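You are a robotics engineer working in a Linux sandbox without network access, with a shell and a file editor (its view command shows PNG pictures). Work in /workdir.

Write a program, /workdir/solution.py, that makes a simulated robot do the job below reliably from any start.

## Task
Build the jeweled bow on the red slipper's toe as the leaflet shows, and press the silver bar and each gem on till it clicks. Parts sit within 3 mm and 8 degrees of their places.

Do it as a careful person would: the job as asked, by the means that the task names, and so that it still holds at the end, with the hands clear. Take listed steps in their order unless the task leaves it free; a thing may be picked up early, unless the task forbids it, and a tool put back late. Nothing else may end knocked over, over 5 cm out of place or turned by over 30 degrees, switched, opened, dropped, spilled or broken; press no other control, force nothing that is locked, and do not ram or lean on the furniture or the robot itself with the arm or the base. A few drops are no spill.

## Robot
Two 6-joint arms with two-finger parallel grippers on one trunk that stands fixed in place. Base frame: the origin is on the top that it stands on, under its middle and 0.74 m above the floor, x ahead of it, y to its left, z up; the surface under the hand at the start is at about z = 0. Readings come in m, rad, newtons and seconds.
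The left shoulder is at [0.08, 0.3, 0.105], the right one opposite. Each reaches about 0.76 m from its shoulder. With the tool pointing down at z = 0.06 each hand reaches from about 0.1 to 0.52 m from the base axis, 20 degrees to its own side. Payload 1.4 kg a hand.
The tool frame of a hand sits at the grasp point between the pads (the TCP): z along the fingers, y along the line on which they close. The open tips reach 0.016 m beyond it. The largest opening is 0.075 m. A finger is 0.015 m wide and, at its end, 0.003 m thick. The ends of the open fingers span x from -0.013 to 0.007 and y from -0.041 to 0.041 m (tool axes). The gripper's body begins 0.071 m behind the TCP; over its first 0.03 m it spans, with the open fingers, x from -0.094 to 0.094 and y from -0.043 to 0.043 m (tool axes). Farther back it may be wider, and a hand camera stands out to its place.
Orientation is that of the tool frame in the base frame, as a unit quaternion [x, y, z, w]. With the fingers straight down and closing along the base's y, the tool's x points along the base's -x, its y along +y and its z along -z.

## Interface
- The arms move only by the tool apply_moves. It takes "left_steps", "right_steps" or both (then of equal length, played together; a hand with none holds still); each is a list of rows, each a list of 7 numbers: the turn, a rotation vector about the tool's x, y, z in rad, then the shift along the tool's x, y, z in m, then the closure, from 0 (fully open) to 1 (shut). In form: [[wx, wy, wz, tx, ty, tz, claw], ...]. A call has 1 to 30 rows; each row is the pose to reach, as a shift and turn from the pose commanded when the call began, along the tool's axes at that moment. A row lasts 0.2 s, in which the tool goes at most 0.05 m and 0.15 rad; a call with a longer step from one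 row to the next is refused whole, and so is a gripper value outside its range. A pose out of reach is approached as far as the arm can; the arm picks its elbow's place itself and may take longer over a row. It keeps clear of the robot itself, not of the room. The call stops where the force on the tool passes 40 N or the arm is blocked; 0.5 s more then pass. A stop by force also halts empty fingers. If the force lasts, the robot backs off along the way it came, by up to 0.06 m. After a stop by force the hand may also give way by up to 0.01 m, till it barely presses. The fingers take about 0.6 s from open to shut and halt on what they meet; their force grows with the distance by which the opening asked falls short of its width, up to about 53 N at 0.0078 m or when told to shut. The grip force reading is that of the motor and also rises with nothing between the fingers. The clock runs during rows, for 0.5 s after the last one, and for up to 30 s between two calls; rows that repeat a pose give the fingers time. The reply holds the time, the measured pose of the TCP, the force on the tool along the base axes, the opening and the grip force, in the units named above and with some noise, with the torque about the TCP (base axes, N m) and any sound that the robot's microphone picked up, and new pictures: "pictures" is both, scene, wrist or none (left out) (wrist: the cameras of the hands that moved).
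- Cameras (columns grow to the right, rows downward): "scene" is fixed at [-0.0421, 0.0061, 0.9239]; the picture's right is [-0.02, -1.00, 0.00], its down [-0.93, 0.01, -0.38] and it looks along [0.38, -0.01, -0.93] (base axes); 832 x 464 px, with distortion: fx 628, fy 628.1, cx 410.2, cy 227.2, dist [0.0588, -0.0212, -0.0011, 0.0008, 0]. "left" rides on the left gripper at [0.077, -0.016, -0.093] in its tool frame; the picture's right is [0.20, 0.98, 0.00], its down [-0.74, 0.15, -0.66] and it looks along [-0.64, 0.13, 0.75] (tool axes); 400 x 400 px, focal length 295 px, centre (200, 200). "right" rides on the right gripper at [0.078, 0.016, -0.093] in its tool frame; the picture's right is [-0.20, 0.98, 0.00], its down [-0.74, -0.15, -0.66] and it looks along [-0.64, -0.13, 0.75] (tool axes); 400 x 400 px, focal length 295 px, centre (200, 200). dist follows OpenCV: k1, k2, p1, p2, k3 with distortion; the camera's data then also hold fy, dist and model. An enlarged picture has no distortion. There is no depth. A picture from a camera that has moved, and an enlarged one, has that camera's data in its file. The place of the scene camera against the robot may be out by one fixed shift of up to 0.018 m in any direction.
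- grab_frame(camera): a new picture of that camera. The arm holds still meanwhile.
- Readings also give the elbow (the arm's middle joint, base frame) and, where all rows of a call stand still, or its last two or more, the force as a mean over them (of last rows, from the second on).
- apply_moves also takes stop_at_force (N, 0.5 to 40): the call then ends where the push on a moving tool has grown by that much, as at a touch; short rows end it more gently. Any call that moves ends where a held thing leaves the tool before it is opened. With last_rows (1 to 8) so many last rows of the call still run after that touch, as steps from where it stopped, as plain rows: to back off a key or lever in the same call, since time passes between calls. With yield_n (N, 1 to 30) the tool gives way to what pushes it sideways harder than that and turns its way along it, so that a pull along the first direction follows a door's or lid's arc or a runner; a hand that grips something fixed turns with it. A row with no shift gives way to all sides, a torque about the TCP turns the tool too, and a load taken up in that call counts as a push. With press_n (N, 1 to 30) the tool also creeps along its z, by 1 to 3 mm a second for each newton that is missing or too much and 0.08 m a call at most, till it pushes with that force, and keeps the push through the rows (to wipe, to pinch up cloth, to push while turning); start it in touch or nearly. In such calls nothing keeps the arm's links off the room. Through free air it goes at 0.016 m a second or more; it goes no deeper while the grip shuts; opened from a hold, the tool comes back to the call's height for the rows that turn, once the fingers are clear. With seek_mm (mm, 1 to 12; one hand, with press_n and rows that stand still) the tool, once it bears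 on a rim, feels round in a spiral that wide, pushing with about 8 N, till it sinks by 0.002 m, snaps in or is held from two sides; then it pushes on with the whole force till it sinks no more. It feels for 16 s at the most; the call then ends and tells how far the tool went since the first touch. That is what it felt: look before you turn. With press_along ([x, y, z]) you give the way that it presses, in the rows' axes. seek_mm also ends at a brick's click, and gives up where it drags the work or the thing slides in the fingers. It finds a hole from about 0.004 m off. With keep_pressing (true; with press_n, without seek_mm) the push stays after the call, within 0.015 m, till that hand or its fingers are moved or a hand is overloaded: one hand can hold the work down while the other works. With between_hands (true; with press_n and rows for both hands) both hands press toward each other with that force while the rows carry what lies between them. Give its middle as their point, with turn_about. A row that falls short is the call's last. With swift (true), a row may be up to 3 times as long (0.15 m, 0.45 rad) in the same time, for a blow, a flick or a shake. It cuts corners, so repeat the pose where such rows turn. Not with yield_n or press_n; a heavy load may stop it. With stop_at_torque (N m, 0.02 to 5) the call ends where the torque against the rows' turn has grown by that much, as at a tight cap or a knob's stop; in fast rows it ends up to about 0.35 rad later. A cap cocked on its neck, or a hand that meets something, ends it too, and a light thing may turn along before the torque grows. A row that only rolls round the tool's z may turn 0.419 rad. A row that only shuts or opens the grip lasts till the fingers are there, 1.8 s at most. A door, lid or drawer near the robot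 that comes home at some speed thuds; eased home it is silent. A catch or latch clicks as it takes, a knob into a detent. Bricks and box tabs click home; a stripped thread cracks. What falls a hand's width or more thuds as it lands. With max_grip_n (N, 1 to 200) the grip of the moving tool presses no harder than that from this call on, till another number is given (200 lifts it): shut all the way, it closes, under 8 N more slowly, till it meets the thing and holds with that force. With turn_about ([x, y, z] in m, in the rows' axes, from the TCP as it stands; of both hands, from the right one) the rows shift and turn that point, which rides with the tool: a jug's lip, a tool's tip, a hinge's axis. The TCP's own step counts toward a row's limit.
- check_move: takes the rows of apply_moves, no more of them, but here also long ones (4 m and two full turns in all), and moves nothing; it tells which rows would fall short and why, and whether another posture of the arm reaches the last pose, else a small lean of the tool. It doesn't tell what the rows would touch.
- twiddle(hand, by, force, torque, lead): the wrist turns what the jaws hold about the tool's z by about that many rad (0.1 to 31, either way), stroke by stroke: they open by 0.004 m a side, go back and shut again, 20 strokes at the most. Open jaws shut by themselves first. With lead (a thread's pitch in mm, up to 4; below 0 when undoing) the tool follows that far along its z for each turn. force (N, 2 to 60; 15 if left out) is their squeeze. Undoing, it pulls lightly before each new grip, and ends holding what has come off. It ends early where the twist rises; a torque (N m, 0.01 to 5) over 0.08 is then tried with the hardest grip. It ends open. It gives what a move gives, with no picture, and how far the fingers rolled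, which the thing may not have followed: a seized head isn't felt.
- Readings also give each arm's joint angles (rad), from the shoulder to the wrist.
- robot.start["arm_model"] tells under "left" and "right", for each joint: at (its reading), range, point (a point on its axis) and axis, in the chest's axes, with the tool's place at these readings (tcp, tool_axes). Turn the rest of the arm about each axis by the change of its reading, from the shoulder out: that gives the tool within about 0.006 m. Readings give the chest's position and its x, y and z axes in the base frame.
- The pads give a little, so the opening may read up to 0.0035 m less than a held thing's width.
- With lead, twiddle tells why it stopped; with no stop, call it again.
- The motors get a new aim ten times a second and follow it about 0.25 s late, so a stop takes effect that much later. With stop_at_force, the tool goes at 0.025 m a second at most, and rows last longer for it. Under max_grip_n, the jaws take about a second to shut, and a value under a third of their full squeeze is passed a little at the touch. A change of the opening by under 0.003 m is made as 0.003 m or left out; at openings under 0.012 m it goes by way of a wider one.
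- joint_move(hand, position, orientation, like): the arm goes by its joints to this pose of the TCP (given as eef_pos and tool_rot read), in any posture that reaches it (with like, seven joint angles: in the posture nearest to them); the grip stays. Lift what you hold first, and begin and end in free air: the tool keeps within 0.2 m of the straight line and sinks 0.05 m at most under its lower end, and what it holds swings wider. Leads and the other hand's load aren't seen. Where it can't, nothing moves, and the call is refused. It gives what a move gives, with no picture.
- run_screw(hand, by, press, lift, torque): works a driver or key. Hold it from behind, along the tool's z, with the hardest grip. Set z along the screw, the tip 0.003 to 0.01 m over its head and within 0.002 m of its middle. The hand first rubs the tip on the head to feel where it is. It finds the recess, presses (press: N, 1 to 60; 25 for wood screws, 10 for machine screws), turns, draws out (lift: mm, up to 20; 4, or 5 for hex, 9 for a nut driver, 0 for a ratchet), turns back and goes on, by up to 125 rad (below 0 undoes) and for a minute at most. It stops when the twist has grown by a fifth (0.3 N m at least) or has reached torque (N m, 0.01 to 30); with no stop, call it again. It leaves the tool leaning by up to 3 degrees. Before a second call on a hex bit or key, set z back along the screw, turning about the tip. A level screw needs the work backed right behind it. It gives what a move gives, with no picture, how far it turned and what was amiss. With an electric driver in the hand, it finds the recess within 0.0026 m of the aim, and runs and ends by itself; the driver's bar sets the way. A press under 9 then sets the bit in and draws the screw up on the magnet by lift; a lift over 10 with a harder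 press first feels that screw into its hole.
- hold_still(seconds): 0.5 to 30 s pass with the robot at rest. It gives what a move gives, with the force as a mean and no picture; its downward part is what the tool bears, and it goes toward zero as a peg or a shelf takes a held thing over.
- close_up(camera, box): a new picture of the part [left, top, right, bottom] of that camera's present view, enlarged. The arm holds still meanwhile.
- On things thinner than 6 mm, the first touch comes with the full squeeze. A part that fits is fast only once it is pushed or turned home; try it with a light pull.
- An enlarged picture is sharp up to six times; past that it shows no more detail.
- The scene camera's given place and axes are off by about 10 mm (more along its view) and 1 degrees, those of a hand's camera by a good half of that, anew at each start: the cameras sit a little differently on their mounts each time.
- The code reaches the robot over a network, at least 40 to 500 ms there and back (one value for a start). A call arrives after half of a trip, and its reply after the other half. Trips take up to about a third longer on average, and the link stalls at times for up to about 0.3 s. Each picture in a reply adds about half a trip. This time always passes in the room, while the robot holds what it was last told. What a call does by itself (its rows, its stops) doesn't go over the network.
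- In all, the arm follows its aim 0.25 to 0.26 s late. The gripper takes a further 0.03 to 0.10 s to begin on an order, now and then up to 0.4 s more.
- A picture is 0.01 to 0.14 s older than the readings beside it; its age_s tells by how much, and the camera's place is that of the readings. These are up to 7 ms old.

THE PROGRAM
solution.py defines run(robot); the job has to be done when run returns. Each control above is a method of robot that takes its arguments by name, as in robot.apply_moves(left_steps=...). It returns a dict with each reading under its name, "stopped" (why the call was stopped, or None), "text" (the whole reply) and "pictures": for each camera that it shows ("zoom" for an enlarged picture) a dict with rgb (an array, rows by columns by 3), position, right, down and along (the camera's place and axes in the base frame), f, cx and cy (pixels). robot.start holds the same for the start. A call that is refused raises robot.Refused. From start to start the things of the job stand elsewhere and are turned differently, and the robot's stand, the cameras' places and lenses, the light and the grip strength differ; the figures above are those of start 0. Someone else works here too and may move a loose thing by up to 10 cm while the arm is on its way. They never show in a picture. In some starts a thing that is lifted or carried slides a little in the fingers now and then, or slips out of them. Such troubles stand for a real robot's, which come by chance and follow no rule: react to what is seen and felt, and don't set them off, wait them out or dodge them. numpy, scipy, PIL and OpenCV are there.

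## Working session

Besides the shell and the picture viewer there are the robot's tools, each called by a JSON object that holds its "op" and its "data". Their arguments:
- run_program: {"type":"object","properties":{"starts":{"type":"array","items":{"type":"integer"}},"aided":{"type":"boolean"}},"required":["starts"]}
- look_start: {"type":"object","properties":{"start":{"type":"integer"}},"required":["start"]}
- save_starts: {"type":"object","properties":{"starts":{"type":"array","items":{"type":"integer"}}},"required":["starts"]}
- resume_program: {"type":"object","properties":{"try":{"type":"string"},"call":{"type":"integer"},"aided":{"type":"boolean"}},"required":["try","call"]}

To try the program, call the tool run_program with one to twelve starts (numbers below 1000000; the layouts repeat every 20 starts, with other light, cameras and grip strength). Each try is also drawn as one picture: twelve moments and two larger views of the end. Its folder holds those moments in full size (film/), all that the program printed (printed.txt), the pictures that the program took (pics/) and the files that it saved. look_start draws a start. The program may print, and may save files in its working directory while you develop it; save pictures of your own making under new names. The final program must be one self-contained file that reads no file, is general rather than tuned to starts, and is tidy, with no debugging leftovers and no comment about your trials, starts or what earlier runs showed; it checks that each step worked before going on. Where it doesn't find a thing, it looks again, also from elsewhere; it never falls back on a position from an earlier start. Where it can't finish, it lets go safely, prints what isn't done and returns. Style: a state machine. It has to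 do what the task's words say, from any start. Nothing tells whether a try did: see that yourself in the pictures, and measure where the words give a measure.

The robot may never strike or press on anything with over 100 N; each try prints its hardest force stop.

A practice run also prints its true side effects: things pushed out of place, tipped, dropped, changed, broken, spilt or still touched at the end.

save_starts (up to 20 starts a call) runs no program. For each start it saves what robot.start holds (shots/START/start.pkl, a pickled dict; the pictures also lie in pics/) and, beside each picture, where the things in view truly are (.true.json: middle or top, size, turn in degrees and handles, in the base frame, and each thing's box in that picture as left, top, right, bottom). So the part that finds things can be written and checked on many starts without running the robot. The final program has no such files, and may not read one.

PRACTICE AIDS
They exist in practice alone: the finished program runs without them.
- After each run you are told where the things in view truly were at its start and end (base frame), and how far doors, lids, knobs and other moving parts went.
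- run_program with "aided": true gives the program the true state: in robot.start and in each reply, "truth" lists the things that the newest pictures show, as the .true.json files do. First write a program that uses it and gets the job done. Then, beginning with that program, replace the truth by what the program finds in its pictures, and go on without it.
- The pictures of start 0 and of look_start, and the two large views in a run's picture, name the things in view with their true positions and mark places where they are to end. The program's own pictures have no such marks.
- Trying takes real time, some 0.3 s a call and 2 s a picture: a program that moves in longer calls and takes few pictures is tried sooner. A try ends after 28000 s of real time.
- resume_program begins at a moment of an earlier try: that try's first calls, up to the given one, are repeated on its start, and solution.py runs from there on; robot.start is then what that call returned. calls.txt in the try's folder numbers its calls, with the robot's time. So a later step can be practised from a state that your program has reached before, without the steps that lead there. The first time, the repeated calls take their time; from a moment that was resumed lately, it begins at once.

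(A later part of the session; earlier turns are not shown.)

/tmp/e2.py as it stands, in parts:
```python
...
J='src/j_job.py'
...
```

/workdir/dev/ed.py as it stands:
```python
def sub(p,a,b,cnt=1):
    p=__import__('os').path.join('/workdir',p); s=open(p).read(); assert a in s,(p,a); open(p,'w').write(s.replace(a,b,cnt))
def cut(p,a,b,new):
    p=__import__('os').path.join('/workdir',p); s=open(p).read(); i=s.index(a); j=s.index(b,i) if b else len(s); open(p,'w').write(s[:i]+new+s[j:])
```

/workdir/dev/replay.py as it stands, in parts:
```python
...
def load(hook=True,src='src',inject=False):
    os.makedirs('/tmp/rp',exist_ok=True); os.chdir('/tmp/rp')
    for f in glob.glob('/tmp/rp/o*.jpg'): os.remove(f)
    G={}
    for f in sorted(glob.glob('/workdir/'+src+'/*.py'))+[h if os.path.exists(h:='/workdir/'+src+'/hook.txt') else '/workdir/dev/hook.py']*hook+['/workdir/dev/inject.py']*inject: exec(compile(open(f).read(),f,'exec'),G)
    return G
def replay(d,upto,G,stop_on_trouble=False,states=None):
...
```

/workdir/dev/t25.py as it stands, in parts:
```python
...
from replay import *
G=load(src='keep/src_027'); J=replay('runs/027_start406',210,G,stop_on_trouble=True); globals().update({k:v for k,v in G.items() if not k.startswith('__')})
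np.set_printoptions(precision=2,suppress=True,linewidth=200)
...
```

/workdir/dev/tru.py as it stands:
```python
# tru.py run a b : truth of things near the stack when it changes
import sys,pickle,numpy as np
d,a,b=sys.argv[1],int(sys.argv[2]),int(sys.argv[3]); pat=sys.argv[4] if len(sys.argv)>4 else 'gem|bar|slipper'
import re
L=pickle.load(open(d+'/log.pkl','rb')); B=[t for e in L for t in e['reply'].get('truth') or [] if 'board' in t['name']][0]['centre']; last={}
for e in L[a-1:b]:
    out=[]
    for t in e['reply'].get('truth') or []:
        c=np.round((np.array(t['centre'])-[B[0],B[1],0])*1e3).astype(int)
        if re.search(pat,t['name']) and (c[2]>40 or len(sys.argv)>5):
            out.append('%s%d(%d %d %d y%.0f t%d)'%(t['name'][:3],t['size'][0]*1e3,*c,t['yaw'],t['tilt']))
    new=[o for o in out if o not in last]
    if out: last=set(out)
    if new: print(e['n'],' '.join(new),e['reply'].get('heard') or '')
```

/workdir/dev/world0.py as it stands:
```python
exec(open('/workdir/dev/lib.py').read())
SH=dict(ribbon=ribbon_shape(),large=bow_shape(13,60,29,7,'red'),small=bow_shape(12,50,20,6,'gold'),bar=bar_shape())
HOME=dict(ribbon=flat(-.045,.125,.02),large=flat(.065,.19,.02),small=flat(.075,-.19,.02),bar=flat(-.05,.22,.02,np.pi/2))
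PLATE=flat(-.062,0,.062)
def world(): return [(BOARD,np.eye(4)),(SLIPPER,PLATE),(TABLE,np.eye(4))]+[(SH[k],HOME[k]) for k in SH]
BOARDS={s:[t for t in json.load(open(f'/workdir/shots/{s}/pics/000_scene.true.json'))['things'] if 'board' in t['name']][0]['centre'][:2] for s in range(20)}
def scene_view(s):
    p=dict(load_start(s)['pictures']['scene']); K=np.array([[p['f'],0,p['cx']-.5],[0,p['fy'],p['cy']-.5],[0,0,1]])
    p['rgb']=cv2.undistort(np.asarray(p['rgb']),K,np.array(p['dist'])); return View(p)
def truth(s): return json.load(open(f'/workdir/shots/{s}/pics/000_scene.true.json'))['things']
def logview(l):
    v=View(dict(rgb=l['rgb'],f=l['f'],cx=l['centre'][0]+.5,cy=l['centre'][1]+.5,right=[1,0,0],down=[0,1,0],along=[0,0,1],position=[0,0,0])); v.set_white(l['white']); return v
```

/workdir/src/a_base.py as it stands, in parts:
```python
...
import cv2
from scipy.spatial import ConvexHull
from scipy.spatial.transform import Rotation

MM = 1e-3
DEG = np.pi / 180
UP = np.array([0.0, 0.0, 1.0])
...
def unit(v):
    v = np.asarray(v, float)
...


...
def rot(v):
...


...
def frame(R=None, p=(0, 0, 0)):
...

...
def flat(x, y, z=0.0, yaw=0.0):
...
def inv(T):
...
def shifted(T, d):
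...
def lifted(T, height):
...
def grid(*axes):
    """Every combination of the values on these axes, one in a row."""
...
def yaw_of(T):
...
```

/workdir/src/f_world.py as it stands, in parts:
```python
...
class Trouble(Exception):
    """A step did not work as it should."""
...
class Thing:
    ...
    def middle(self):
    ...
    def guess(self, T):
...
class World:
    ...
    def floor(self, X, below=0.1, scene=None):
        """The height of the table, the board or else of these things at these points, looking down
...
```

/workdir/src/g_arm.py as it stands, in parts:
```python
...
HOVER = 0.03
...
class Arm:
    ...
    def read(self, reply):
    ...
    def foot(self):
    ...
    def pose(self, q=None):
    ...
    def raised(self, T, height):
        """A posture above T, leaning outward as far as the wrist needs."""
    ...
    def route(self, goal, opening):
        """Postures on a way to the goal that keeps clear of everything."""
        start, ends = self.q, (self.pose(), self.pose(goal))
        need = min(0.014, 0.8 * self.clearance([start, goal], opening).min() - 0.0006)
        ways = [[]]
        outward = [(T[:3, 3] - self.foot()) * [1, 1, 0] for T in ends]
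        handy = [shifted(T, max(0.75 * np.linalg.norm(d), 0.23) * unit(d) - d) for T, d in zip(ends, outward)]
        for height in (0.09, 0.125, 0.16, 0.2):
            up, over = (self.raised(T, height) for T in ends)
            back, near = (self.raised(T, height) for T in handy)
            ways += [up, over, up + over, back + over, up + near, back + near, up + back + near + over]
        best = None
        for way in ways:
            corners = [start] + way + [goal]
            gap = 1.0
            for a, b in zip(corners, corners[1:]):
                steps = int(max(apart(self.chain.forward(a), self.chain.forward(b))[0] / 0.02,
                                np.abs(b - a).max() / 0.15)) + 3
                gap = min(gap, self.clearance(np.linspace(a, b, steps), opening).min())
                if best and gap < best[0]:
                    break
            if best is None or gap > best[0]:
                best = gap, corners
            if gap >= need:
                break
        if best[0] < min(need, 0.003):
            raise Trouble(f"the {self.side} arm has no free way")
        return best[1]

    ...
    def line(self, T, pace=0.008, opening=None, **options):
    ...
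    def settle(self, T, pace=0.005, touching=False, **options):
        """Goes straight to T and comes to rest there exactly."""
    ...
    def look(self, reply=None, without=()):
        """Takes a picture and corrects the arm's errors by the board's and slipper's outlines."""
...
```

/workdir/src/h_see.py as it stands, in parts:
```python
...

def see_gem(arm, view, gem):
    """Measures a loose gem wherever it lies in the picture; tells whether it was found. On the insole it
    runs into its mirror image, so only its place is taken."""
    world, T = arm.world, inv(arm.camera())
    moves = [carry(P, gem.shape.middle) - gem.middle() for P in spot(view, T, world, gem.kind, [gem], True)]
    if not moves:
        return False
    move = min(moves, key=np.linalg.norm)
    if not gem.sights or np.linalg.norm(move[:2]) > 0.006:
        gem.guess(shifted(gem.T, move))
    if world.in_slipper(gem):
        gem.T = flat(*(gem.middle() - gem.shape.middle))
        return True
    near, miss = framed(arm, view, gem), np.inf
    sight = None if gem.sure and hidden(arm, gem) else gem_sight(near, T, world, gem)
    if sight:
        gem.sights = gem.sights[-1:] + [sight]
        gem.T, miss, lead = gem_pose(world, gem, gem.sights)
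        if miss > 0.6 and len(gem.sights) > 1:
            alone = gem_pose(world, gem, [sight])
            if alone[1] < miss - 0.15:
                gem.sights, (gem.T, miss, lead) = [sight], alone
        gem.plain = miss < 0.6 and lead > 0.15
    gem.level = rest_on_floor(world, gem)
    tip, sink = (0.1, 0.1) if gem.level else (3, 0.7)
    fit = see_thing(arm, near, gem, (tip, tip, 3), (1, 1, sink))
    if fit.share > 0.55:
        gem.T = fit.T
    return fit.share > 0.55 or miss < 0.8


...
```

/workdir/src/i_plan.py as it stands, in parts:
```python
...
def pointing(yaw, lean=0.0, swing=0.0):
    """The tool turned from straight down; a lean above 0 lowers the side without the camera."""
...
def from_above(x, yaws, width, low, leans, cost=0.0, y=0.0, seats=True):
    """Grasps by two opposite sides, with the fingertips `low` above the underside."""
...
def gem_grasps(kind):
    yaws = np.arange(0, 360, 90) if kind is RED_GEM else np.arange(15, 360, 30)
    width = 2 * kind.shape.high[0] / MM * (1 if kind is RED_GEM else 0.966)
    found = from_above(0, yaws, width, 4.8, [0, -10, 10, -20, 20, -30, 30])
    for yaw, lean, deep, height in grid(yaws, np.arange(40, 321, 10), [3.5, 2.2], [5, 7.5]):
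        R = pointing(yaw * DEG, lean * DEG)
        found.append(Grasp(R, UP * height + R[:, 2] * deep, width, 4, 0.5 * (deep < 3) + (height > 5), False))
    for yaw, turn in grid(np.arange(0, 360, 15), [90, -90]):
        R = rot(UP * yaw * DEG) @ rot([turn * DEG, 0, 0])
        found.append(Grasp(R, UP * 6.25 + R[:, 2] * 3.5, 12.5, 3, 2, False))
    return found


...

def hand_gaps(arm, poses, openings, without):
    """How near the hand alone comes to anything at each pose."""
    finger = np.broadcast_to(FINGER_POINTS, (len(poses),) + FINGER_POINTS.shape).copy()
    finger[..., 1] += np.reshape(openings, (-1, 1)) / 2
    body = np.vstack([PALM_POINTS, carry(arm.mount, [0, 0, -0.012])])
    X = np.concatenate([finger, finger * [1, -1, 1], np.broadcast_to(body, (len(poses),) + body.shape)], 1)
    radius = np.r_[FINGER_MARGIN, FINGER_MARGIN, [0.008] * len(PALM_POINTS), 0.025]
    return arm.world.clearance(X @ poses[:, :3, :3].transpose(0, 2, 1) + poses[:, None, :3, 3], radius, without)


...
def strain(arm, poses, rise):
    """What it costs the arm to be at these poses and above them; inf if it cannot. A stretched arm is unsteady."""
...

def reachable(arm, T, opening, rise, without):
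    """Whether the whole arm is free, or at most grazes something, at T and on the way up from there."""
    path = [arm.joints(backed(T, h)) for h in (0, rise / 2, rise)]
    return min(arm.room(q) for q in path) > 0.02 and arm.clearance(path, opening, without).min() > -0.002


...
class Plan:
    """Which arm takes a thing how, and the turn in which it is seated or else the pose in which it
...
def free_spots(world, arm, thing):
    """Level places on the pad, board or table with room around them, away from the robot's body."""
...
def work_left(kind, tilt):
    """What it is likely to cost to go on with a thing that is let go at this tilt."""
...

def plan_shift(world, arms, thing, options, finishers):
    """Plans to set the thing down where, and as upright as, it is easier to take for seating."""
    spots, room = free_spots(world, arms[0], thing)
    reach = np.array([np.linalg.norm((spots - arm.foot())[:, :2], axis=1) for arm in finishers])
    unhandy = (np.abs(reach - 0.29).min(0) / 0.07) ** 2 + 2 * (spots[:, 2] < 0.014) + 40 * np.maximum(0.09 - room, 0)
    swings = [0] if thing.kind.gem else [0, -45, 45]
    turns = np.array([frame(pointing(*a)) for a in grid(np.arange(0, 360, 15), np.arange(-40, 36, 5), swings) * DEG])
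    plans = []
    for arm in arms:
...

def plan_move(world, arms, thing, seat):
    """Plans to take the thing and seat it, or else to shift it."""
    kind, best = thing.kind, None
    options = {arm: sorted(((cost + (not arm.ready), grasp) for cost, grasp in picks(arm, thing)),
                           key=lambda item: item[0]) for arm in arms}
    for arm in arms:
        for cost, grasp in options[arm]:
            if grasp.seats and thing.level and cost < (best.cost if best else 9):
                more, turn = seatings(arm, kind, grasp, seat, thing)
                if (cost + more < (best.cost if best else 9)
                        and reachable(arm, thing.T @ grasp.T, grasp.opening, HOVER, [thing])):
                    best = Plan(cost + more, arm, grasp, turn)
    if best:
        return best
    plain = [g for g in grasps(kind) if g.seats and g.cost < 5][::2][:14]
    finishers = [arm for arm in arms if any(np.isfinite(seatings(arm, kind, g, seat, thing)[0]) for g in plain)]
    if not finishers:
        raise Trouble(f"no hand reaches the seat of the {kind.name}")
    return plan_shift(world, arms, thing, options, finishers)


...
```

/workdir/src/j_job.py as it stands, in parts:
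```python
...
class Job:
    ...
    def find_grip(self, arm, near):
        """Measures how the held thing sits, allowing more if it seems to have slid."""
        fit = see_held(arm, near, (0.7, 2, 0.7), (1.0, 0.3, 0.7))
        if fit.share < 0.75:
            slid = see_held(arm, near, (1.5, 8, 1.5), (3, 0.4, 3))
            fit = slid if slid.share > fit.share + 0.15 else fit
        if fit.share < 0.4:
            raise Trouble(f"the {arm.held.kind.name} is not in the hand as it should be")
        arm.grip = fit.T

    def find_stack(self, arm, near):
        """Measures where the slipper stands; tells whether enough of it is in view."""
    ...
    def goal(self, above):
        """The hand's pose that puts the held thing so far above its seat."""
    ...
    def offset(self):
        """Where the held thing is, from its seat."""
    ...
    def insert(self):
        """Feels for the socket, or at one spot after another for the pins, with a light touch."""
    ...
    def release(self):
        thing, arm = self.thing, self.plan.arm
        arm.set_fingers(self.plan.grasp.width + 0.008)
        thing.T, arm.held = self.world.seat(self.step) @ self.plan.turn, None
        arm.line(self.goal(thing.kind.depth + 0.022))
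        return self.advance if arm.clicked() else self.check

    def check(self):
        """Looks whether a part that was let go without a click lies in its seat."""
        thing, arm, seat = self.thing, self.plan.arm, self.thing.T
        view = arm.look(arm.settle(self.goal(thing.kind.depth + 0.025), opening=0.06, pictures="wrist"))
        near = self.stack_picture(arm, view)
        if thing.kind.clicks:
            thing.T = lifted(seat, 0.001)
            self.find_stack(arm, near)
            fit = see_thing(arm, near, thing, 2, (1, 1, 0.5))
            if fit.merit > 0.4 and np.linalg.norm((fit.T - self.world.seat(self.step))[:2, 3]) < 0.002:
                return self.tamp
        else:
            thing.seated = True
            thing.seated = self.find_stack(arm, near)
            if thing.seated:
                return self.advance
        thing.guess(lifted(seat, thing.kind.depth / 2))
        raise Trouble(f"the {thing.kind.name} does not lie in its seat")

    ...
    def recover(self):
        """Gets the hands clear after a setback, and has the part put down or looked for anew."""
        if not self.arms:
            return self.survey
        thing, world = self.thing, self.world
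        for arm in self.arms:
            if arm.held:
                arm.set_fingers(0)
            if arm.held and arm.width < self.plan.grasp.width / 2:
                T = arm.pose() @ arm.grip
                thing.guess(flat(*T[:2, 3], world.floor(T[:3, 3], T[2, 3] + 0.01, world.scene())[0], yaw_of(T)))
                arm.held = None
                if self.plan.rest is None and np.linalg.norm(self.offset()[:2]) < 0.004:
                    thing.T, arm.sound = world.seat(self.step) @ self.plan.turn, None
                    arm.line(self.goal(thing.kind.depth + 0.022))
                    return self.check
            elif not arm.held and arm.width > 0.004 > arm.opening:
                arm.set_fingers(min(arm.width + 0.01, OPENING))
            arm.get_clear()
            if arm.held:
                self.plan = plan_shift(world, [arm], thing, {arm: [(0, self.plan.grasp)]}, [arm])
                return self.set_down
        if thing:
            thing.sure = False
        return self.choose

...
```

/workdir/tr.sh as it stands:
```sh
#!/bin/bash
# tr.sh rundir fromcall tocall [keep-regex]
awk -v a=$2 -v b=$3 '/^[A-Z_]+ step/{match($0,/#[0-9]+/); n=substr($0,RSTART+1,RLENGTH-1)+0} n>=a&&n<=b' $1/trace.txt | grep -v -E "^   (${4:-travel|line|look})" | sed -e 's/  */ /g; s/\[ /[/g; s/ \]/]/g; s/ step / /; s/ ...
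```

```bash
cd /workdir && sed -i 's/,210,G,stop_on_trouble=True)/,209,G)/; /import dill/d' dev/t25.py && time python3 dev/t25.py 2>&1 | tail -40
```

```text
Setback: no hand can take the green gem where it lies
Setback: the left arm has no free way
q [1.48 0.43 1.67 1.08 2.26 1.63] clear [0.01] foot [-0.25  0.24  0.06] [-0.24 -0.37  0.06] [-0.3  -0.06  0.  ]
goal [ 1.45  0.39  1.81  0.87  2.17 -1.72] [0.02] [ -79.82 -115.04   66.93  171.75    0.     53.86]
[ 12.71 209.62 111.62  76.39  10.43] [ 28.71 218.09 118.69  89.98  18.43]
[ 12.71 209.62 111.62  76.39  10.43]
[ 12.83 210.9  112.54  78.05 -46.56]
[ 11.28 180.08 113.52  79.87 -27.54]
[ 17.73 134.9  114.53  81.81  14.22]
[ 10.14 122.55 115.54  83.82  15.59]
[ 10.67 148.7  116.57  85.87  17.01]
[ 16.54 195.88 117.61  87.93  17.69]
[ 28.71 218.09 118.69  89.98  18.43]
0.09 [array([1.48, 0.39, 1.53, 1.27, 2.26, 1.63])] [array([ 1.45,  0.36,  1.76,  0.96,  2.16, -1.72])]
  up [10.43 11.02 11.72 12.31 13.16 14.27 15.2  14.32] [ 55.75 198.6   95.03  75.75  14.32]
  mid [ 14.32 -10.83 -33.58 -47.61 -42.09 -22.58   1.05  16.06  16.14  10.51   8.12   7.7    9.06  13.04  17.91  18.37  18.86  19.38]
  down [19.38 19.35 19.39 19.49 19.64 19.85 19.38 18.43]
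0.125 [array([1.48, 0.38, 1.4 , 1.4 , 2.26, 1.63])] [array([ 1.45,  0.32,  1.66,  1.09,  2.16, -1.72])]
  up [10.43 11.38 12.87 14.87 17.42 17.33 18.21 19.11] [ 64.59 187.14  77.87  75.77  19.11]
  mid [ 19.11  -4.64 -24.99 -34.31 -30.31 -15.19   5.52  22.2   22.78  23.43  23.87  23.67  23.52  23.42  23.36  23.35  23.36  23.41]
  down [23.41 21.91 20.76 19.98 19.57 19.51 19.81 18.43]
0.16 [array([1.49, 0.32, 1.35, 1.44, 2.28, 1.64])] [array([ 1.45,  0.31,  1.54,  1.22,  2.16, -1.72])]
  up [10.43 11.5  13.18 16.33 17.41 16.89 17.99 16.19] [ 70.01 183.36  71.87  87.27  16.19]
  mid [ 16.19  -8.68 -29.9  -40.48 -32.88 -13.24  10.53  21.86  22.25  22.69  23.19  23.74  24.33  24.96  25.62  26.31  27.02  27.75]
  down [27.75 28.11 25.42 22.66 20.78 19.79 19.69 18.43]
0.2 [array([1.49, 0.28, 1.26, 1.5 , 2.29, 1.65])] [array([ 1.45,  0.31,  1.38,  1.38,  2.16, -1.72])]
  up [10.43 11.62 14.57 16.69 16.09 18.42 21.85 17.6 ] [ 92.93 177.05  74.72  98.8   17.6 ]
  mid [ 17.6   -4.83 -22.85 -30.83 -24.27  -7.17  14.56  26.68  27.62  28.62  29.67  30.32  30.57  30.88  31.22  31.6   32.01  32.45]
  down [32.45 29.59 28.49 28.27 23.75 20.9  19.81 18.43]
real	0m44.982s
user	1m14.753s
sys	0m1.525s
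```

```bash
cd /workdir && cat > dev/t26.py <<'EOF'
import sys; sys.path.insert(0,'/workdir/dev')
from replay import *
G=load(src='keep/src_027'); J=replay('runs/027_start406',209,G); globals().update({k:v for k,v in G.items() if not k.startswith('__')})
np.set_printoptions(precision=2,suppress=True,linewidth=200)
a=J.plan.arm; thing=J.thing; world=J.world
spots,room=free_spots(world,a,thing)
finishers=[a]
reach = np.array([np.linalg.norm((spots - arm.foot())[:, :2], axis=1) for arm in finishers])
unhandy = (np.abs(reach - 0.29).min(0) / 0.07) ** 2 + 2 * (spots[:, 2] < 0.014) + 40 * np.maximum(0.09 - room, 0)
far=reach[0]
cost = unhandy + (np.maximum(far - 0.38, 0) / 0.03) ** 2 + (np.maximum(0.22 - far, 0) / 0.02) ** 2
for k in np.argsort(cost)[:12]: print(spots[k]*1e3,room[k],cost[k],far[k])
old=G['reachable']; oldg=G['hand_gaps']
def r(*a,**k):
    v=old(*a,**k); print('reachable',v); return v
def hg(*a,**k):
    v=oldg(*a,**k); print('gaps',v*1e3); return v
G['reachable']=r; G['hand_gaps']=hg
try: print(G['plan_shift'](world,[a],thing,{a:[(0,J.plan.grasp)]},[a]))
except Exception as e: print(e)
EOF
time python3 dev/t26.py 2>&1 | tail -40
```

```text
   5.06 -23.14   5.06 -15.6  -22.53 -24.51   5.06   5.06  -4.59 -10.01   5.06 -19.99 -22.54 -24.94   5.06   5.06 -22.57   5.06   5.06   5.06 -23.68 -23.42 -24.7    5.06 -23.55 -12.86 -24.7  -24.7
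 -13.27   5.06   5.06   4.53   4.53 -24.49   5.06  -8.01   5.56   5.56   5.56   5.56   5.56   5.56 -24.45 -22.4 ]
reachable False
reachable False
reachable False
reachable False
reachable False
reachable False
reachable False
reachable False
reachable False
reachable False
reachable False
reachable False
reachable False
reachable False
reachable False
reachable False
reachable False
reachable False
reachable False
reachable False
reachable False
reachable False
reachable False
reachable False
reachable False
reachable False
reachable False
reachable False
reachable False
reachable False
reachable False
reachable False
reachable False
reachable False
reachable False
reachable False
reachable False
no hand can take the blue gem where it lies
real	0m46.601s
user	1m15.992s
sys	0m1.919s
```

```bash
cd /workdir && ./tr.sh runs/027_start410 196 250 xxx | cut -c1-200; python3 dev/tru.py runs/027_start410 196 250 'blue' | head -20
```

```text
RELEASE 7 #197
 line #199 l to [-61.2 36.8 131.0] off [-0.1 -0.0 -3.1 0.2 0.2 0.0] F [-1.3 -0.8 -2.] w 20.3 
LOCATE 8 #199
 travel #200 l to [-124.9 -202.7 64.0] off [2.2 -0.1 6.0 -0.9 -0.1 0.2] F [1.9 -1.6 1.8] w 50.2 
 look o078 left 0.9 238 moved [-0.2 0.2 -0.2 0.0 0.1 0.0] 
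 gem_pose blue gem 1 mid [-126.5 -202.7 6.2] tilt 0 az 0 miss 0.5 lead 0.17
 thing o079 blue gem 0.9 173 moved [-0.1 -0.1 0.0 -0.0 0.0 -0.6] at [-126.7 -202.8 6.2] tilt 0 yaw 19
THINK 8 #201
 plan left cost 4.1 tool x [0.9 0.0 0.1] z [0.1 0.0 -0.9] open 23 seat x [-0.0 -0.9 0.1] 0.4s
APPROACH 8 #201
 travel #203 l to [-129.4 -202.9 51.3] off [2.4 -0.2 -1.1 0.1 -0.0 0.8] F [1.4 -3.4 0.] w 22.3 
 look o080 left 0.9 245 moved [0.4 0.2 -0.0 0.0 -0.0 0.0] 
 thing o081 blue gem 0.9 175 moved [-0.2 -0.2 -0. -0.0 -0.0 0.4] at [-126.9 -203.0 6.2] tilt 0 yaw 20
PICK 8 #205
 settle #206 l to [-129.6 -203.2 33.3] off [0.7 0.1 -0.0 -0.0 -0.0 0.0] F [-0.3 1.6 0.2] w 22.3 
 settle #207 l to [-129.6 -203.2 21.3] off [2.7 -1.1 6. -0.4 -0.8 0.2] F [0.3 -0.3 3.1] w 22.1 
 settle #208 l to [-129.6 -203.2 33.3] off [0.9 0.4 -0.6 0.2 -0.1 0.1] F [0.3 -0.2 -1.1] w 22.3 
 settle #209 l to [-129.6 -203.2 17.3] off [1.7 -2.7 9.1 -0.7 -0.9 0.0] F [-1. 0.9 4.] w 22.1 
 settle #210 l to [-129.6 -203.2 33.3] off [-0.2 0.6 -0.6 0.1 0.0 0.1] F [-0.6 1.7 -0.6] w 22.3 
 settle #211 l to [-129.6 -203.2 17.3] off [1.8 -2.6 9.4 -0.7 -1.0 -0.0] F [-2.6 1.1 4.4] w 22.1 
 !! Trouble('the fingers do not get round the blue gem')
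RECOVER 8 #211
 line #212 l to [-127.8 -205.8 56.8] off [-1.1 0.4 -5.7 0.7 0.4 -0.1] F [-0.4 -0.2 -3.2] w 22.3 
LOCATE 8 #212
 travel #214 l to [-55.8 86.6 193.4] off [1.1 -0.6 -2.8 0.2 0.4 -0.7] F [1.5 -0.7 -0.5] w 22.3 
 travel #215 r to [-126.5 -198.8 73.6] off [2.2 -1.1 4.2 0.3 0.2 -0.6] F [-0.2 -1.4 -0.1] w 50.0 
 look o082 right 1.0 249 moved [0.1 0.0 0.5 0.0 -0.0 -0.0] 
 gem_pose blue gem 1 mid [-126.6 -202.7 6.2] tilt 0 az 0 miss 0.5 lead 0.14
 thing o083 blue gem 0.9 181 moved [-0.2 -0.0 0. -0.0 0.0 2.0] at [-126.8 -202.7 6.2] tilt 0 yaw 20
 travel #217 r to [-53.2 -506.1 194.2] off [1.7 0.3 -4.0 -0.2 0.7 0.2] F [1.2 1.4 -0.6] w 50.0 
 travel #218 l to [-126. -204.5 64.3] off [4.0 -1.0 5.6 -0.6 -0.3 0.7] F [1.9 -1.9 2.1] w 50.2 
 look o084 left 0.9 248 moved [0.1 -0.3 0.1 -0.0 0. -0.] 
 gem_pose blue gem 2 mid [-126.5 -202.8 6.5] tilt 0 az 0 miss 0.6 lead 0.13
 gem_pose blue gem 1 mid [-126.3 -203. 6.2] tilt 0 az 0 miss 0.6 lead 0.12
 thing o085 blue gem 0.9 196 moved [-0.2 -0.2 0.0 0.0 -0.0 -0.2] at [-126.8 -203.1 6.2] tilt 0 yaw 20
 travel #220 l to [-55.8 88.3 193.7] off [0.6 -3.6 -4.3 -0.5 0.6 -0.9] F [0.2 -0.9 -1.3] w 50.2 
 travel #221 r to [-126.4 -198.9 73.6] off [2.1 -1.6 5.4 0.5 0.1 -0.7] F [-1. -0.7 1.3] w 50.0 
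 look o086 right 0.9 247 moved [0.1 -0.1 -0.0 -0.0 0.0 -0.] 
 gem_pose blue gem 2 mid [-126.6 -202.7 6.7] tilt 0 az 0 miss 0.6 lead 0.12
 gem_pose blue gem 1 mid [-126.6 -202.5 6.2] tilt 0 az 0 miss 0.5 lead 0.11
 thing o087 blue gem 0.9 187 moved [-0.2 0.2 0.0 -0.0 0.0 -0.5] at [-126.8 -202.5 6.2] tilt 0 yaw 19
THINK 8 #222
 plan left cost 6.9 tool x [0.9 0.0 0.1] z [0.1 0.0 -0.9] open 23 seat x [-0.0 -0.9 0.1] 0.4s
 travel #223 r to [-53.3 -506.1 194.3] off [1.4 1.4 -5.1 -0.0 0.8 0.4] F [0.5 2.1 -0.5] w 50.0 
APPROACH 8 #223
 travel #225 l to [-129.6 -202.7 51.3] off [2.7 -1.1 5.6 -1.1 0.0 0.8] F [-0.6 0.7 2.2] w 22.3 
 look o088 left 0.9 245 moved [0.3 0.2 -0.0 0.0 -0.0 -0.] 
 thing o089 blue gem 0.9 176 moved [-0. -0.5 0. 0.0 -0.0 0.4] at [-126.9 -203.0 6.2] tilt 0 yaw 20
PICK 8 #227
 settle #228 l to [-129.6 -203.3 33.3] off [-0.3 -0.3 0.3 -0.1 0.1 -0.1] F [0.3 0.2 -2.] w 22.3 
 settle #229 l to [-129.6 -203.3 21.3] off [1.2 -2.6 5.7 -0.5 -0.5 -0.0] F [-0.7 0.7 1.8] w 22.3 
 settle #230 l to [-129.6 -203.3 33.3] off [-0.1 0.4 -0.0 0.2 0.1 -0.] F [-0.1 1.4 -1.5] w 22.3 
 settle #231 l to [-129.6 -203.3 17.3] off [0.5 -2.2 8.9 -0.5 -1.0 -0.0] F [-2.4 2. 3.] w 22.1 
 settle #232 l to [-129.6 -203.3 33.3] off [-0.4 -0.7 -0.3 0.1 0.1 -0.0] F [0.4 0. -0.6] w 22.3 
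 settle #233 l to [-129.6 -203.3 17.3] off [0.5 -2.8 9.1 -0.7 -0.8 -0.2] F [-1.7 3. 4.1] w 22.1 
 !! Trouble('the fingers do not get round the blue gem')
RECOVER 8 #233
 line #234 l to [-129.0 -206.1 56.4] off [-0.2 0.3 -4.6 0.6 0.2 -0.1] F [2.5 -4.8 -1.9] w 22.3 
LOCATE 8 #234
 travel #236 l to [-55.7 87.7 193.3] off [0.4 -2.1 -4.6 0.1 0.4 -1.1] F [0.2 -0.8 -2.6] w 22.3 
 travel #237 r to [-126.4 -198.9 73.6] off [3.2 -1.3 6.5 0.7 0.0 -0.4] F [-0.7 -2.9 0.5] w 50.0 
 look o090 right 1.0 249 moved [-0.1 0.1 0.0 0.0 0.0 -0.0] 
 gem_pose blue gem 1 mid [-126.6 -202.8 6.2] tilt 0 az 0 miss 0.5 lead 0.18
 thing o091 blue gem 0.9 190 moved [-0.2 -0.0 0.0 -0.0 0. 1.9] at [-126.8 -202.8 6.2] tilt 0 yaw 19
THINK 8 #238
 plan left cost 8.0 tool x [-0.8 -0.0 -0.5] z [0.5 0.0 -0.8] open 23 seat x [0.0 0.8 -0.5] 0.5s
 travel #239 r to [-53.2 -506.2 194.3] off [1.2 1.5 -4.8 -0.2 1. 0.7] F [0.4 1.1 -2.8] w 50.0 
APPROACH 8 #239
 travel #240 l to [-134.8 -203.4 50.9] off [1.4 -0.2 4.4 -0.8 0.3 -0.1] F [1.1 -0.7 1.1] w 22.3 
 look o092 left 0.9 231 moved [0.6 0.3 0.0 0.0 0.1 -0.0] 
 gem_pose blue gem 2 mid [-126.6 -202.8 6.3] tilt 0 az 0 miss 0.4 lead 0.38
 thing o093 blue gem 0.9 219 moved [-0. -0.0 0.0 0.0 0.0 2.1] at [-126.6 -202.9 6.2] tilt 0 yaw 20
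PICK 8 #242
 settle #243 l to [-134.6 -203.6 32.9] off [0.5 -2.4 2.1 -0.6 -0.2 0.1] F [0.2 -0.1 0.6] w 22.3 
 settle #244 l to [-134.6 -203.5 20.9] off [-0.1 0.7 0.6 0.0 0. -0.0] F [0.4 -0.2 0.1] w 22.3 
 line #246 l to [-134.6 -203.5 50.9] off [-1.1 2.6 -7.1 1.0 0.3 -0.1] F [-0.7 -0.5 -1.8] w 11.2 
BRING 8 #246
 travel #248 l to [-61.5 -29.3 131.5] off [2.2 0.7 -0.4 0.7 -0.0 -0.1] F [1.6 -1.6 -0.2] w 11.2 
ALIGN 8 #248
 settle #249 l to [-61.5 -29.3 116.5] off [0.2 1.0 0.3 0.2 0.0 0.1] F [0.2 0.7 -1.4] w 11.2 
 look o094 left 0.9 242 moved [0.2 0.6 0.1 -0.0 -0.0 0.0] 
 held o095 0.9 184 moved [-0.7 0.1 0.1 -0.9 0.2 0.2] at [3.1 0.1 22.8]
 stack o096 0.8 177 plate [-61.7 -1.3 -0.9]
```

```bash
cd /workdir && ./tr.sh runs/027_start400 194 220 xxx | cut -c1-200; python3 dev/tru.py runs/027_start400 194 220 'blue' | head -20; ./tr.sh runs/027_start402 116 140 xxx | cut -c1-200
```

```text
THINK 8 #198
 plan right cost 0.7 tool x [-0.4 -0.8 -0.1] z [0.0 0.1 -0.9] open 23 seat x [0.0 -0.9 -0.1] 0.7s
APPROACH 8 #198
 travel #200 r to [115.5 -264.9 62.9] off [-2.1 -5.9 1.5 -0.4 0.1 -0.9] F [-2.5 -1.3 -1.1] w 22.2 
 look o070 right 0.9 209 moved [0.1 1.0 -0.3 -0.0 0.0 -0.0] 
 gem_pose blue gem 1 mid [123.3 -254.3 6.2] tilt 0 az 0 miss 0.3 lead 0.42
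 thing o071 blue gem 0.8 105 moved [0.0 -0.4 0.3 -2.7 3.8 -0.2] at [123.8 -254.4 6.5] tilt 5 yaw 15
THINK 8 #201
 plan right cost 36.2 tool x [-0.9 -0. -0.1] z [0.1 -0.0 -0.9] open 23 rest [-30. -235. 15.9] tilt 0 0.3s
APPROACH 8 #201
 travel #202 r to [122.0 -252.2 51.7] off [-0.9 -1.0 3.3 0.6 -0.2 0.1] F [-8.6 -0.9 -1.4] w 22.2 
 look o072 right 0.9 189 moved [-0.2 0.1 -0.0 0.0 0. 0.0] 
 gem_pose blue gem 1 mid [125.7 -264.9 6.2] tilt 0 az 0 miss 0.5 lead 0.26
 thing o073 blue gem 0.8 106 moved [0.7 -0.6 0.0 -0.0 0.0 -2.8] at [126.5 -265.6 6.2] tilt 0 yaw 15
THINK 8 #203
 plan right cost 13.0 tool x [-0.9 0.0 -0.1] z [0.1 -0. -0.9] open 23 rest [-30. -235. 15.9] tilt 0 0.4s
APPROACH 8 #203
 travel #204 r to [123.7 -265.5 51.3] off [-1.2 2.2 -4.9 -0.2 0.8 -0.1] F [5.4 0.3 0.7] w 22.2 
 look o074 right 0.9 184 moved [-0.0 -0.3 0.0 0.0 0.0 0.] 
 thing o075 blue gem 0.8 110 moved [1.1 1.0 0.0 -0.0 0.0 -0.5] at [127.7 -264.5 6.2] tilt 0 yaw 14
PICK 8 #206
 settle #207 r to [124.9 -264.5 33.3] off [-0.0 0.3 1.9 0.1 -0.2 -0.1] F [3.8 0.8 1.5] w 22.2 
 settle #208 r to [124.9 -264.5 21.3] off [0.2 -0.9 0.8 0.1 0.1 -0.0] F [0.1 -0.3 0.4] w 22.2 
 !! Trouble('the hand did not get the blue gem')
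RECOVER 8 #209
 line #210 r to [124.9 -264.9 51.7] off [-1.8 -0.7 -9.4 -0.1 1.1 -0.1] F [-0.8 0.7 -2.7] w 0.0 
LOCATE 8 #210
 travel #211 r to [122.8 -277.7 63.2] off [0.1 4.1 -7.0 0.5 0.8 0.9] F [1.4 0.4 -0.6] w 49.5 
 look o076 right 0.9 156 moved [-0.3 0.0 -0.0 -0.0 0.0 0.0] 
 gem_pose blue gem 1 mid [111.5 -264.5 17.8] tilt 0 az 0 miss 0.2 lead 0.37
 thing o077 blue gem 0.9 189 moved [-0.1 -0.0 0.0 0.0 0. -0.7] at [111.3 -264.6 17.8] tilt 0 yaw 2
THINK 8 #212
 plan right cost 0.7 tool x [0.2 -0.9 -0.1] z [-0.0 0.1 -0.9] open 23 seat x [0.0 -0.9 -0.1] 0.6s
APPROACH 8 #212
 travel #214 r to [112.1 -267.3 62.9] off [-0.4 -5.1 -5.0 -0.5 0.8 -1.0] F [2.1 -0.8 0.4] w 22.5 
 look o078 right 0.7 185 moved [0.1 -0.0 0.2 0.0 -0.0 -0.0] 
 gem_pose blue gem 2 mid [111.4 -264.3 18.1] tilt 0 az 0 miss 0.2 lead 0.48
 thing o079 blue gem 0.9 197 moved [-0.0 0.2 0.0 -0.0 0.0 -0.5] at [111.3 -264.1 17.8] tilt 0 yaw 2
PICK 8 #216
 settle #217 r to [112.2 -266.7 44.9] off [0.7 -0.2 -1.8 0.0 -0.0 -0.0] F [1.6 1.4 0.6] w 22.5 
 settle #218 r to [112.2 -266.7 32.9] off [-0.3 -0.0 0.6 0.0 0.0 0.0] F [2.7 0.2 0.2] w 22.5 
 line #220 r to [112.2 -266.7 62.9] off [-3.6 -1.2 -8.3 -0.1 1.3 -0.0] F [-4.5 -0.6 -3.8] w 11.4 
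BRING 8 #220
 travel #221 r to [-62.8 -40.2 131.9] off [1.4 -0.3 -3.0 -0.0 0.4 0.0] F [2.7 2. -0.4] w 11.4 
BRING 5 #116
 travel #117 l to [-62.1 17.8 129.9] off [0.7 -1.1 -0.0 -0.3 0.3 -0.6] F [2.5 -0.5 1.5] w 12.3 
ALIGN 5 #117
 settle #118 l to [-62.1 17.8 114.9] off [-0.9 -0.1 0.2 -0.2 -0.0 0.2] F [-0.3 0.5 -0.7] w 12.3 
 look o040 left 0.9 113 moved [0.5 0.0 -0. 0.0 0.0 0.0] 
 held o041 0.6 109 moved [-0.1 0.2 -0.3 -0.2 1.7 -0.5] at [-0.7 0.2 19.5]
 held o042 0.6 112 moved [0.0 0.2 -0.5 -0.3 2.4 -0.4] at [-0.5 0.2 19.4]
 stack o043 0.8 198 plate [-62.4 -0.6 -0.6]
INSERT 5 #120
 settle #121 l to [-62. 17.4 109.5] off [-0.3 -0.3 0.3 -0.1 -0.2 0.0] F [0.1 1.1 -1.1] w 12.3 
 feel #122 [-1.2 2.2 -2.1 0.6 0.3 0.1] F [-0.8 -1.6 1.3]
PRESS 5 #122
 push #123 [-0.6 0.8 -1.5 0.3 0.2 0.0] F [-0.4 -0.6 9.7] w 12.3 
 push #124 [-1.4 0.5 -2.2 0.5 0.4 -0.] F [-0.6 -0.2 16.8] w 12.3 
 push #125 [-3.8 0.1 -6.0 0.6 1.2 -0.3] F [1.7 -1.1 21.7] w 12.3 
 push #126 [-0.1 -1.3 0.2 -0.0 -0.1 -0.0] F [-3.4 0.3 -1.6] w 12.3 
EXAMINE 5 #126
 look o044 left 0.9 116 moved [0.1 -0.0 -0.2 -0.0 -0.0 0.0] 
 held o045 0.6 67 moved [1.1 0.5 -0.4 0.6 3.0 21.8] at [0.4 0.8 19.1]
 held o046 0.6 75 moved [1.6 0.5 -2.8 -0.1 -3.1 6.7] at [0.9 0.8 16.7]
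 stack o047 0.7 167 plate [-62.9 -0.6 -0.5]
RELEASE 5 #129
 !! Trouble('the left arm cannot reach there')
RECOVER 5 #130
 line #131 l to [-63.1 18.4 135.5] off [-0.1 0.4 -1.9 0.0 0.2 -0.0] F [-1.9 0.8 -2.3] w 21.3 
LOCATE 5 #131
 travel #132 l to [-78.3 15.7 164.4] off [-2.5 1.3 -3.6 -0.2 1.3 0.9] F [0.7 0.5 -1.7] w 50.3 
 look o048 left 0.9 245 moved [-0.2 -0.2 0.0 -0.1 -0.0 -0.0] 
 gem_pose green gem 1 mid [-64.0 17.0 94.9] tilt 8 az 60 miss 0.8 lead 0.15
 thing o049 green gem 0.6 106 moved [-1.1 -0.7 0.1 -2.5 6.4 -0.7] at [-64.5 16.5 94.9] tilt 14 yaw 75
 travel #135 l to [-56.7 16.3 168.9] off [-1.2 0.4 1.7 0.3 -0.4 0.0] F [-2.3 -0.2 -1.] w 50.3 
 look o050 left 0.8 210 moved [-0.2 -0.6 0.0 -0.1 -0.1 0.0] 
 gem_pose green gem 2 mid [-62.4 19.3 91.7] tilt 0 az 0 miss 1.1 lead 0.07
 gem_pose green gem 1 mid [-62.6 21.1 94.2] tilt 0 az 0 miss 1.4 lead 0.05
 thing o051 green gem 0.8 132 moved [-0.4 -0.9 -0.0 -3.1 -0.4 -1.4] at [-62.9 18.7 94.2] tilt 3 yaw 14
 travel #138 l to [-76.5 10.5 166.8] off [0.0 -0.7 0.9 -0.4 0.3 -0.2] F [2. 0.2 2.1] w 50.3 
 look o052 left 0.9 202 moved [-0.4 -0.2 -0.0 -0.0 -0. 0.0] 
 gem_pose green gem 2 mid [-62.4 19.6 91.9] tilt 0 az 0 miss 1.1 lead 0.03
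 gem_pose green gem 1 mid [-63.0 17.5 94.2] tilt 0 az 0 miss 0.8 lead 0.05
 thing o053 green gem 0.7 120 moved [0.1 0.6 -0. 0.0 -0.0 3.9] at [-62.9 18.2 94.2] tilt 0 yaw 14
THINK 5 #139
 plan left cost 0.0 tool x [-0.0 -1. -0.] z [0. 0. -1.] open 24 seat x [-0.0 -1. 0.] 0.4s
APPROACH 5 #139
 travel #140 l to [-62.9 18.2 138.8] off [-0.7 -0.5 2.6 0.5 -0.7 -0.8] F [0.5 -0.4 1.3] w 23.2 
 look o054 left 0.9 126 moved [-0.1 -0.1 -0.0 -0.0 0.0 -0.0] 
 gem_pose green gem 2 mid [-62.7 18.6 93.4] tilt 0 az 0 miss 0.6 lead 0.18
 gem_pose green gem 1 mid [-62.7 18.5 94.2] tilt 0 az 0 miss 0.4 lead 0.34
 thing o055 green gem 0.7 125 moved [0.0 0.0 -0.0 0.0 -0.0 1.7] at [-62.7 18.6 94.2] tilt 0 yaw 14
```

```bash
cd /workdir && ls runs/027_start403 | grep -v '^o[0-9]' ; python3 dev/tru.py runs/027_start403 215 222 'gem' all | tail -12; cat dev/tru.py; cat dev/t8.py
```

```text
calls.txt
film
film.png
log.pkl
meas.pkl
pics
printed.txt
sights.pkl
solution.py
start.pkl
trace.txt
215 squ16(-63 0 92 y-89 t0) rou14(-63 19 92 y16 t0) rou14(-63 -20 92 y-44 t0) rou13(-64 37 92 y17 t0) rou13(-62 -37 93 y105 t1) 
217 rou14(-63 20 92 y16 t0) rou14(-63 -19 92 y-44 t0) rou13(-62 -37 92 y105 t1) snap
219 rou13(-62 -37 92 y105 t0) 
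# tru.py run a b : truth of things near the stack when it changes
import sys,pickle,numpy as np
d,a,b=sys.argv[1],int(sys.argv[2]),int(sys.argv[3]); pat=sys.argv[4] if len(sys.argv)>4 else 'gem|bar|slipper'
import re
L=pickle.load(open(d+'/log.pkl','rb')); B=[t for e in L for t in e['reply'].get('truth') or [] if 'board' in t['name']][0]['centre']; last={}
for e in L[a-1:b]:
    out=[]
    for t in e['reply'].get('truth') or []:
        c=np.round((np.array(t['centre'])-[B[0],B[1],0])*1e3).astype(int)
        if re.search(pat,t['name']) and (c[2]>40 or len(sys.argv)>5):
            out.append('%s%d(%d %d %d y%.0f t%d)'%(t['name'][:3],t['size'][0]*1e3,*c,t['yaw'],t['tilt']))
    new=[o for o in out if o not in last]
    if out: last=set(out)
    if new: print(e['n'],' '.join(new),e['reply'].get('heard') or '')
# offline planner test
exec(open('/workdir/dev/world0.py').read())
import time
class R0:
    def __init__(s,st): s.start=st
def make(s):
    st=load_start(s); w=World(); b=BOARDS[s]; w.base=inv(flat(b[0],b[1]))
    tr=truth(s); lf=[t for t in tr if 'leaflet' in t['name']]
    if lf: lf=lf[0]; w.leaflet=flat(lf['centre'][0]-b[0],lf['centre'][1]-b[1],0,(lf['yaw']+90)*DEG)@flat(-.0965,0)
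    L,R=Arm(R0(st),'left',w),Arm(R0(st),'right',w); L.other,R.other=R,L
    w.things=w.things[:4]
    for a in (L,R):
        a.q=a.rest; a.ready=True
    for t in tr:
        if 'gem' in t['name']:
            kind=RED_GEM if 'square' in t['name'] else GREEN_GEM if max(t['size'])>.0135 else BLUE_GEM
            p=np.array(t['centre'])-[b[0],b[1],0]
            g=Thing(kind,frame(rot(UP*t['yaw']*DEG)@rot([t['tilt']*DEG,0,0]))); g.T=shifted(g.T,p-g.middle()); rest_on_floor(w,g); w.things.append(g)
    return w,L,R
if __name__=='__main__':
  np.set_printoptions(precision=2)
  for s in map(int,sys.argv[1:]):
    w,L,R=make(s); print('layout',s,BOARDS[s])
    for k,(kind,_,_) in enumerate(STEPS):
        left=[t for t in w.things if t.kind is kind and not t.seated]
        if not left: print('  missing',kind.name); continue
        th=left[0]; out='  %-10s (%4.0f %4.0f t%3.0f)'%(kind.name,*th.middle()[:2]*1e3,tilt_of(th.T)/DEG)
        v=[vantage(a,th.middle(),.17,None,th) for a in (L,R)]; out+=' v'+''.join('-' if x is None else 'LR'[i] for i,x in enumerate(v))
        for n in range(5):
            t=time.time()
            try: p=plan_move(w,[L,R],th,w.seat(k))
            except Trouble as e: out+=' !! %s'%e; break
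            T=th.T@p.grasp.T
            out+=' | %s c%.1f lean%.0f %.1fs'%(p.arm.side[0],p.cost,np.arccos(-T[2,2])/DEG,time.time()-t)
            if p.rest is None: break
            th.T=p.rest; tl=tilt_of(th.T)/DEG; out+=' ->(%.0f %.0f t%.0f)'%(*th.middle()[:2]*1e3,tl)
            new=0 if tl<36 else 90 if tl<140 else 180
            if kind.gem and tl>.1:
                ax=unit(np.cross(UP,th.T[:3,2])); m=th.middle(); th.T=frame(rot(ax*(new-tl)*DEG)@th.T[:3,:3]); th.T=shifted(th.T,m-th.middle()); th.T=shifted(th.T,UP*(w.floor(m)[0]-carry(th.T,th.shape.points)[:,2].min()))
        print(out); th.T=w.seat(k)@(p.turn if p.turn is not None else np.eye(4)); th.seated=True
```

```bash
cd /workdir && cat > /tmp/e1.py <<'EOF'
exec(open('/workdir/dev/ed.py').read())
# A: detour by the rest posture
sub('src/g_arm.py','''        best = None
        for way in ways:
            corners''','''        home = [np.r_[self.rest[:5], q[5]] for q in (start, goal)]
        ways += [self.raised(ends[0], height) + home + self.raised(ends[1], height) for height in (0.125, 0.2)]
        best = None
        for way in ways:
            corners''')
sub('src/g_arm.py','''        """Postures on a way to the goal that keeps clear of everything."""''','''        """Postures on a way to the goal that keeps clear of everything; at worst the hand goes to
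        its place of rest and rolls there."""''')
# B: more spots
cut('src/i_plan.py','def plan_shift(','def plan_move(','''def set_downs(arm, thing, options, spot, inward):
    """Plans to set the thing down on this spot, the more upright the better. A gem that stays on its
    side is to turn its face `inward`."""
    swings = [0] if thing.kind.gem else [0, -45, 45]
    turns = np.array([frame(pointing(*a)) for a in grid(np.arange(0, 360, 15), np.arange(-40, 36, 5), swings) * DEG])
    for price, grasp in options[:None if thing.kind.gem else 40]:
        poses = turns @ inv(grasp.T)
        total = price + work_left(thing.kind, np.arccos(np.clip(poses[:, 2, 2], -1, 1)))
        total += 1.5 * (np.hypot(*poses[:, :2, 2].T) - poses[:, :3, 2] @ inward) * (poses[:, 2, 2] < 0.55)
        lowest = (poses[:, 2, :3] @ (thing.shape.points - thing.shape.middle).T).min(1)
        poses[:, :3, 3] = spot + np.outer(0.001 - lowest, UP) - poses[:, :3, :3] @ thing.shape.middle
        total += strain(arm, poses @ grasp.T, HOVER) + 3 * (1 + turns[:, 2, 2]) - 100 * lowest
        yield from (Plan(total[i], arm, grasp, rest=poses[i]) for i in np.argsort(total)[:24] if np.isfinite(total[i]))


def first_free(plans, thing):
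    """The cheapest of these plans to set a thing down in which the arm meets nothing, or None."""
    plans = sorted(plans, key=lambda plan: plan.cost)
    for first in range(0, len(plans), 200):
        some = plans[first:first + 200]
        poses = np.array([plan.rest @ plan.grasp.T for plan in some])
        for plan, T, gap in zip(some, poses, hand_gaps(some[0].arm, poses, [p.grasp.opening for p in some], [thing])):
            arm, grasp = plan.arm, plan.grasp
            if (gap > 0.0005 and reachable(arm, T, grasp.opening, HOVER, [thing])
                    and (arm.held or reachable(arm, thing.T @ grasp.T, grasp.opening, HOVER, [thing]))):
                return plan


def plan_shift(world, thing, options, finishers):
    """A plan to set the thing down where, and as upright as, it is easier to take for seating, or None."""
    spots, room = free_spots(world, finishers[0], thing)
    reach = {arm: np.linalg.norm((spots - arm.foot())[:, :2], axis=1) for arm in [*options, *finishers]}
    unhandy = np.min([((reach[arm] - 0.29) / 0.07) ** 2 for arm in finishers], 0)
    unhandy += 2 * (spots[:, 2] < 0.014) + 40 * np.maximum(0.09 - room, 0)
    for ranks in (slice(0, 7, 3), slice(10, 130, 20)):
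        plans = []
        for arm in options:
            far = reach[arm]
            cost = unhandy + (np.maximum(far - 0.38, 0) / 0.03) ** 2 + (np.maximum(0.22 - far, 0) / 0.02) ** 2
            for k in np.argsort(cost)[ranks]:
                inward = unit((min(finishers, key=lambda a: reach[a][k]).foot() - spots[k]) * [1, 1, 0])
                plans += set_downs(arm, thing, [(price + cost[k], g) for price, g in options[arm]], spots[k], inward)
        plan = first_free(plans, thing)
        if plan:
            return plan


''')
sub('src/i_plan.py','''    return plan_shift(world, arms, thing, options, finishers)
''','''    best = plan_shift(world, thing, options, finishers)
    if not best:
        raise Trouble(f"no hand can take the {kind.name} where it lies")
    return best
''')
sub('src/j_job.py','''                self.plan = plan_shift(world, [arm], thing, {arm: [(0, self.plan.grasp)]}, [arm])
''','''                back = Plan(0, arm, self.plan.grasp, rest=self.origin)
                self.plan = plan_shift(world, thing, {arm: [(0, back.grasp)]}, [arm]) or back
''')
# D: grasps off the middle of the pads
sub('src/i_plan.py','''    for yaw, lean, deep, height in grid(yaws, np.arange(40''','''    for yaw, lean, aside in grid(yaws, [0, -15, 15], [-2.5, 2.5]):
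        x, y, _ = rot(UP * yaw * DEG) @ [aside, 0, 0]
        found += from_above(x, [yaw], width, 4.8, [lean], 1.5, y)[:1]
    for yaw, lean, deep, height in grid(yaws, np.arange(40''')
# E: straight up after letting go, spin of a round gem
sub('src/j_job.py','''        arm.grip = fit.T

    def find_stack''','''        if arm.held.kind.turns > 4:
            self.plan.turn = self.plan.turn @ flat(0, 0, 0, yaw_of(inv(arm.grip) @ fit.T))
        arm.grip = fit.T

    def find_stack''')
sub('src/j_job.py','''        arm.line(self.goal(thing.kind.depth + 0.022))
        return self.advance if''','''        arm.line(lifted(arm.pose(), thing.kind.depth + 0.022))
        return self.advance if''')
sub('src/j_job.py','''        view = arm.look(arm.settle(self.goal(thing.kind.depth + 0.025), opening=0.06, pictures="wrist"))''','''        view = arm.look(arm.settle(lifted(arm.pose(), 0.003), opening=0.06, pictures="wrist"))''')
sub('src/j_job.py','''                    arm.line(self.goal(thing.kind.depth + 0.022))
                    return self.check''','''                    arm.line(lifted(arm.pose(), thing.kind.depth + 0.022 - self.offset()[2]))
                    return self.check''')
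# C: gems at the board's edge
sub('src/h_see.py','''def see_gem(arm, view, gem):''','''def line_of_sight(T, X):
    """The points that look like X to a camera in which the board's frame is at T, from the board's
    thickness above X to as much below."""
    ray = X - inv(T)[:3, 3]
    return X + np.outer(np.linspace(-0.015, 0.015, 21), ray / ray[2])


def see_gem(arm, view, gem):''')
sub('src/h_see.py','''    if not gem.sights or np.linalg.norm(move[:2]) > 0.006:
        gem.guess(shifted(gem.T, move))
''','''    line = line_of_sight(T, gem.middle() + move)
    if not gem.sights or cdist(line, line_of_sight(gem.sights[-1].T, gem.middle())).min() > 0.005:
        gem.guess(shifted(gem.T, move))
''')
sub('src/h_see.py','''        gem.plain = miss < 0.6 and lead > 0.15
''','''        over_edge = np.ptp(world.floor(line[(line[:, 2] > 0.005) & (line[:, 2] < 0.022)].tolist() or line[10])) > 0.005
        gem.plain = miss < 0.6 and lead > 0.15 and (len(gem.sights) > 1 or not over_edge)
''')
sub('src/a_base.py','from scipy.spatial import ConvexHull\n','from scipy.spatial import ConvexHull\nfrom scipy.spatial.distance import cdist\n')
EOF
python3 /tmp/e1.py && grep -n "plan_shift" -r src dev/*.py | head -20
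```

```text
src/i_plan.py:196:def plan_shift(world, thing, options, finishers):
src/i_plan.py:233:    best = plan_shift(world, thing, options, finishers)
src/j_job.py:413:                self.plan = plan_shift(world, thing, {arm: [(0, back.grasp)]}, [arm]) or back
dev/t26.py:19:try: print(G['plan_shift'](world,[a],thing,{a:[(0,J.plan.grasp)]},[a]))
```

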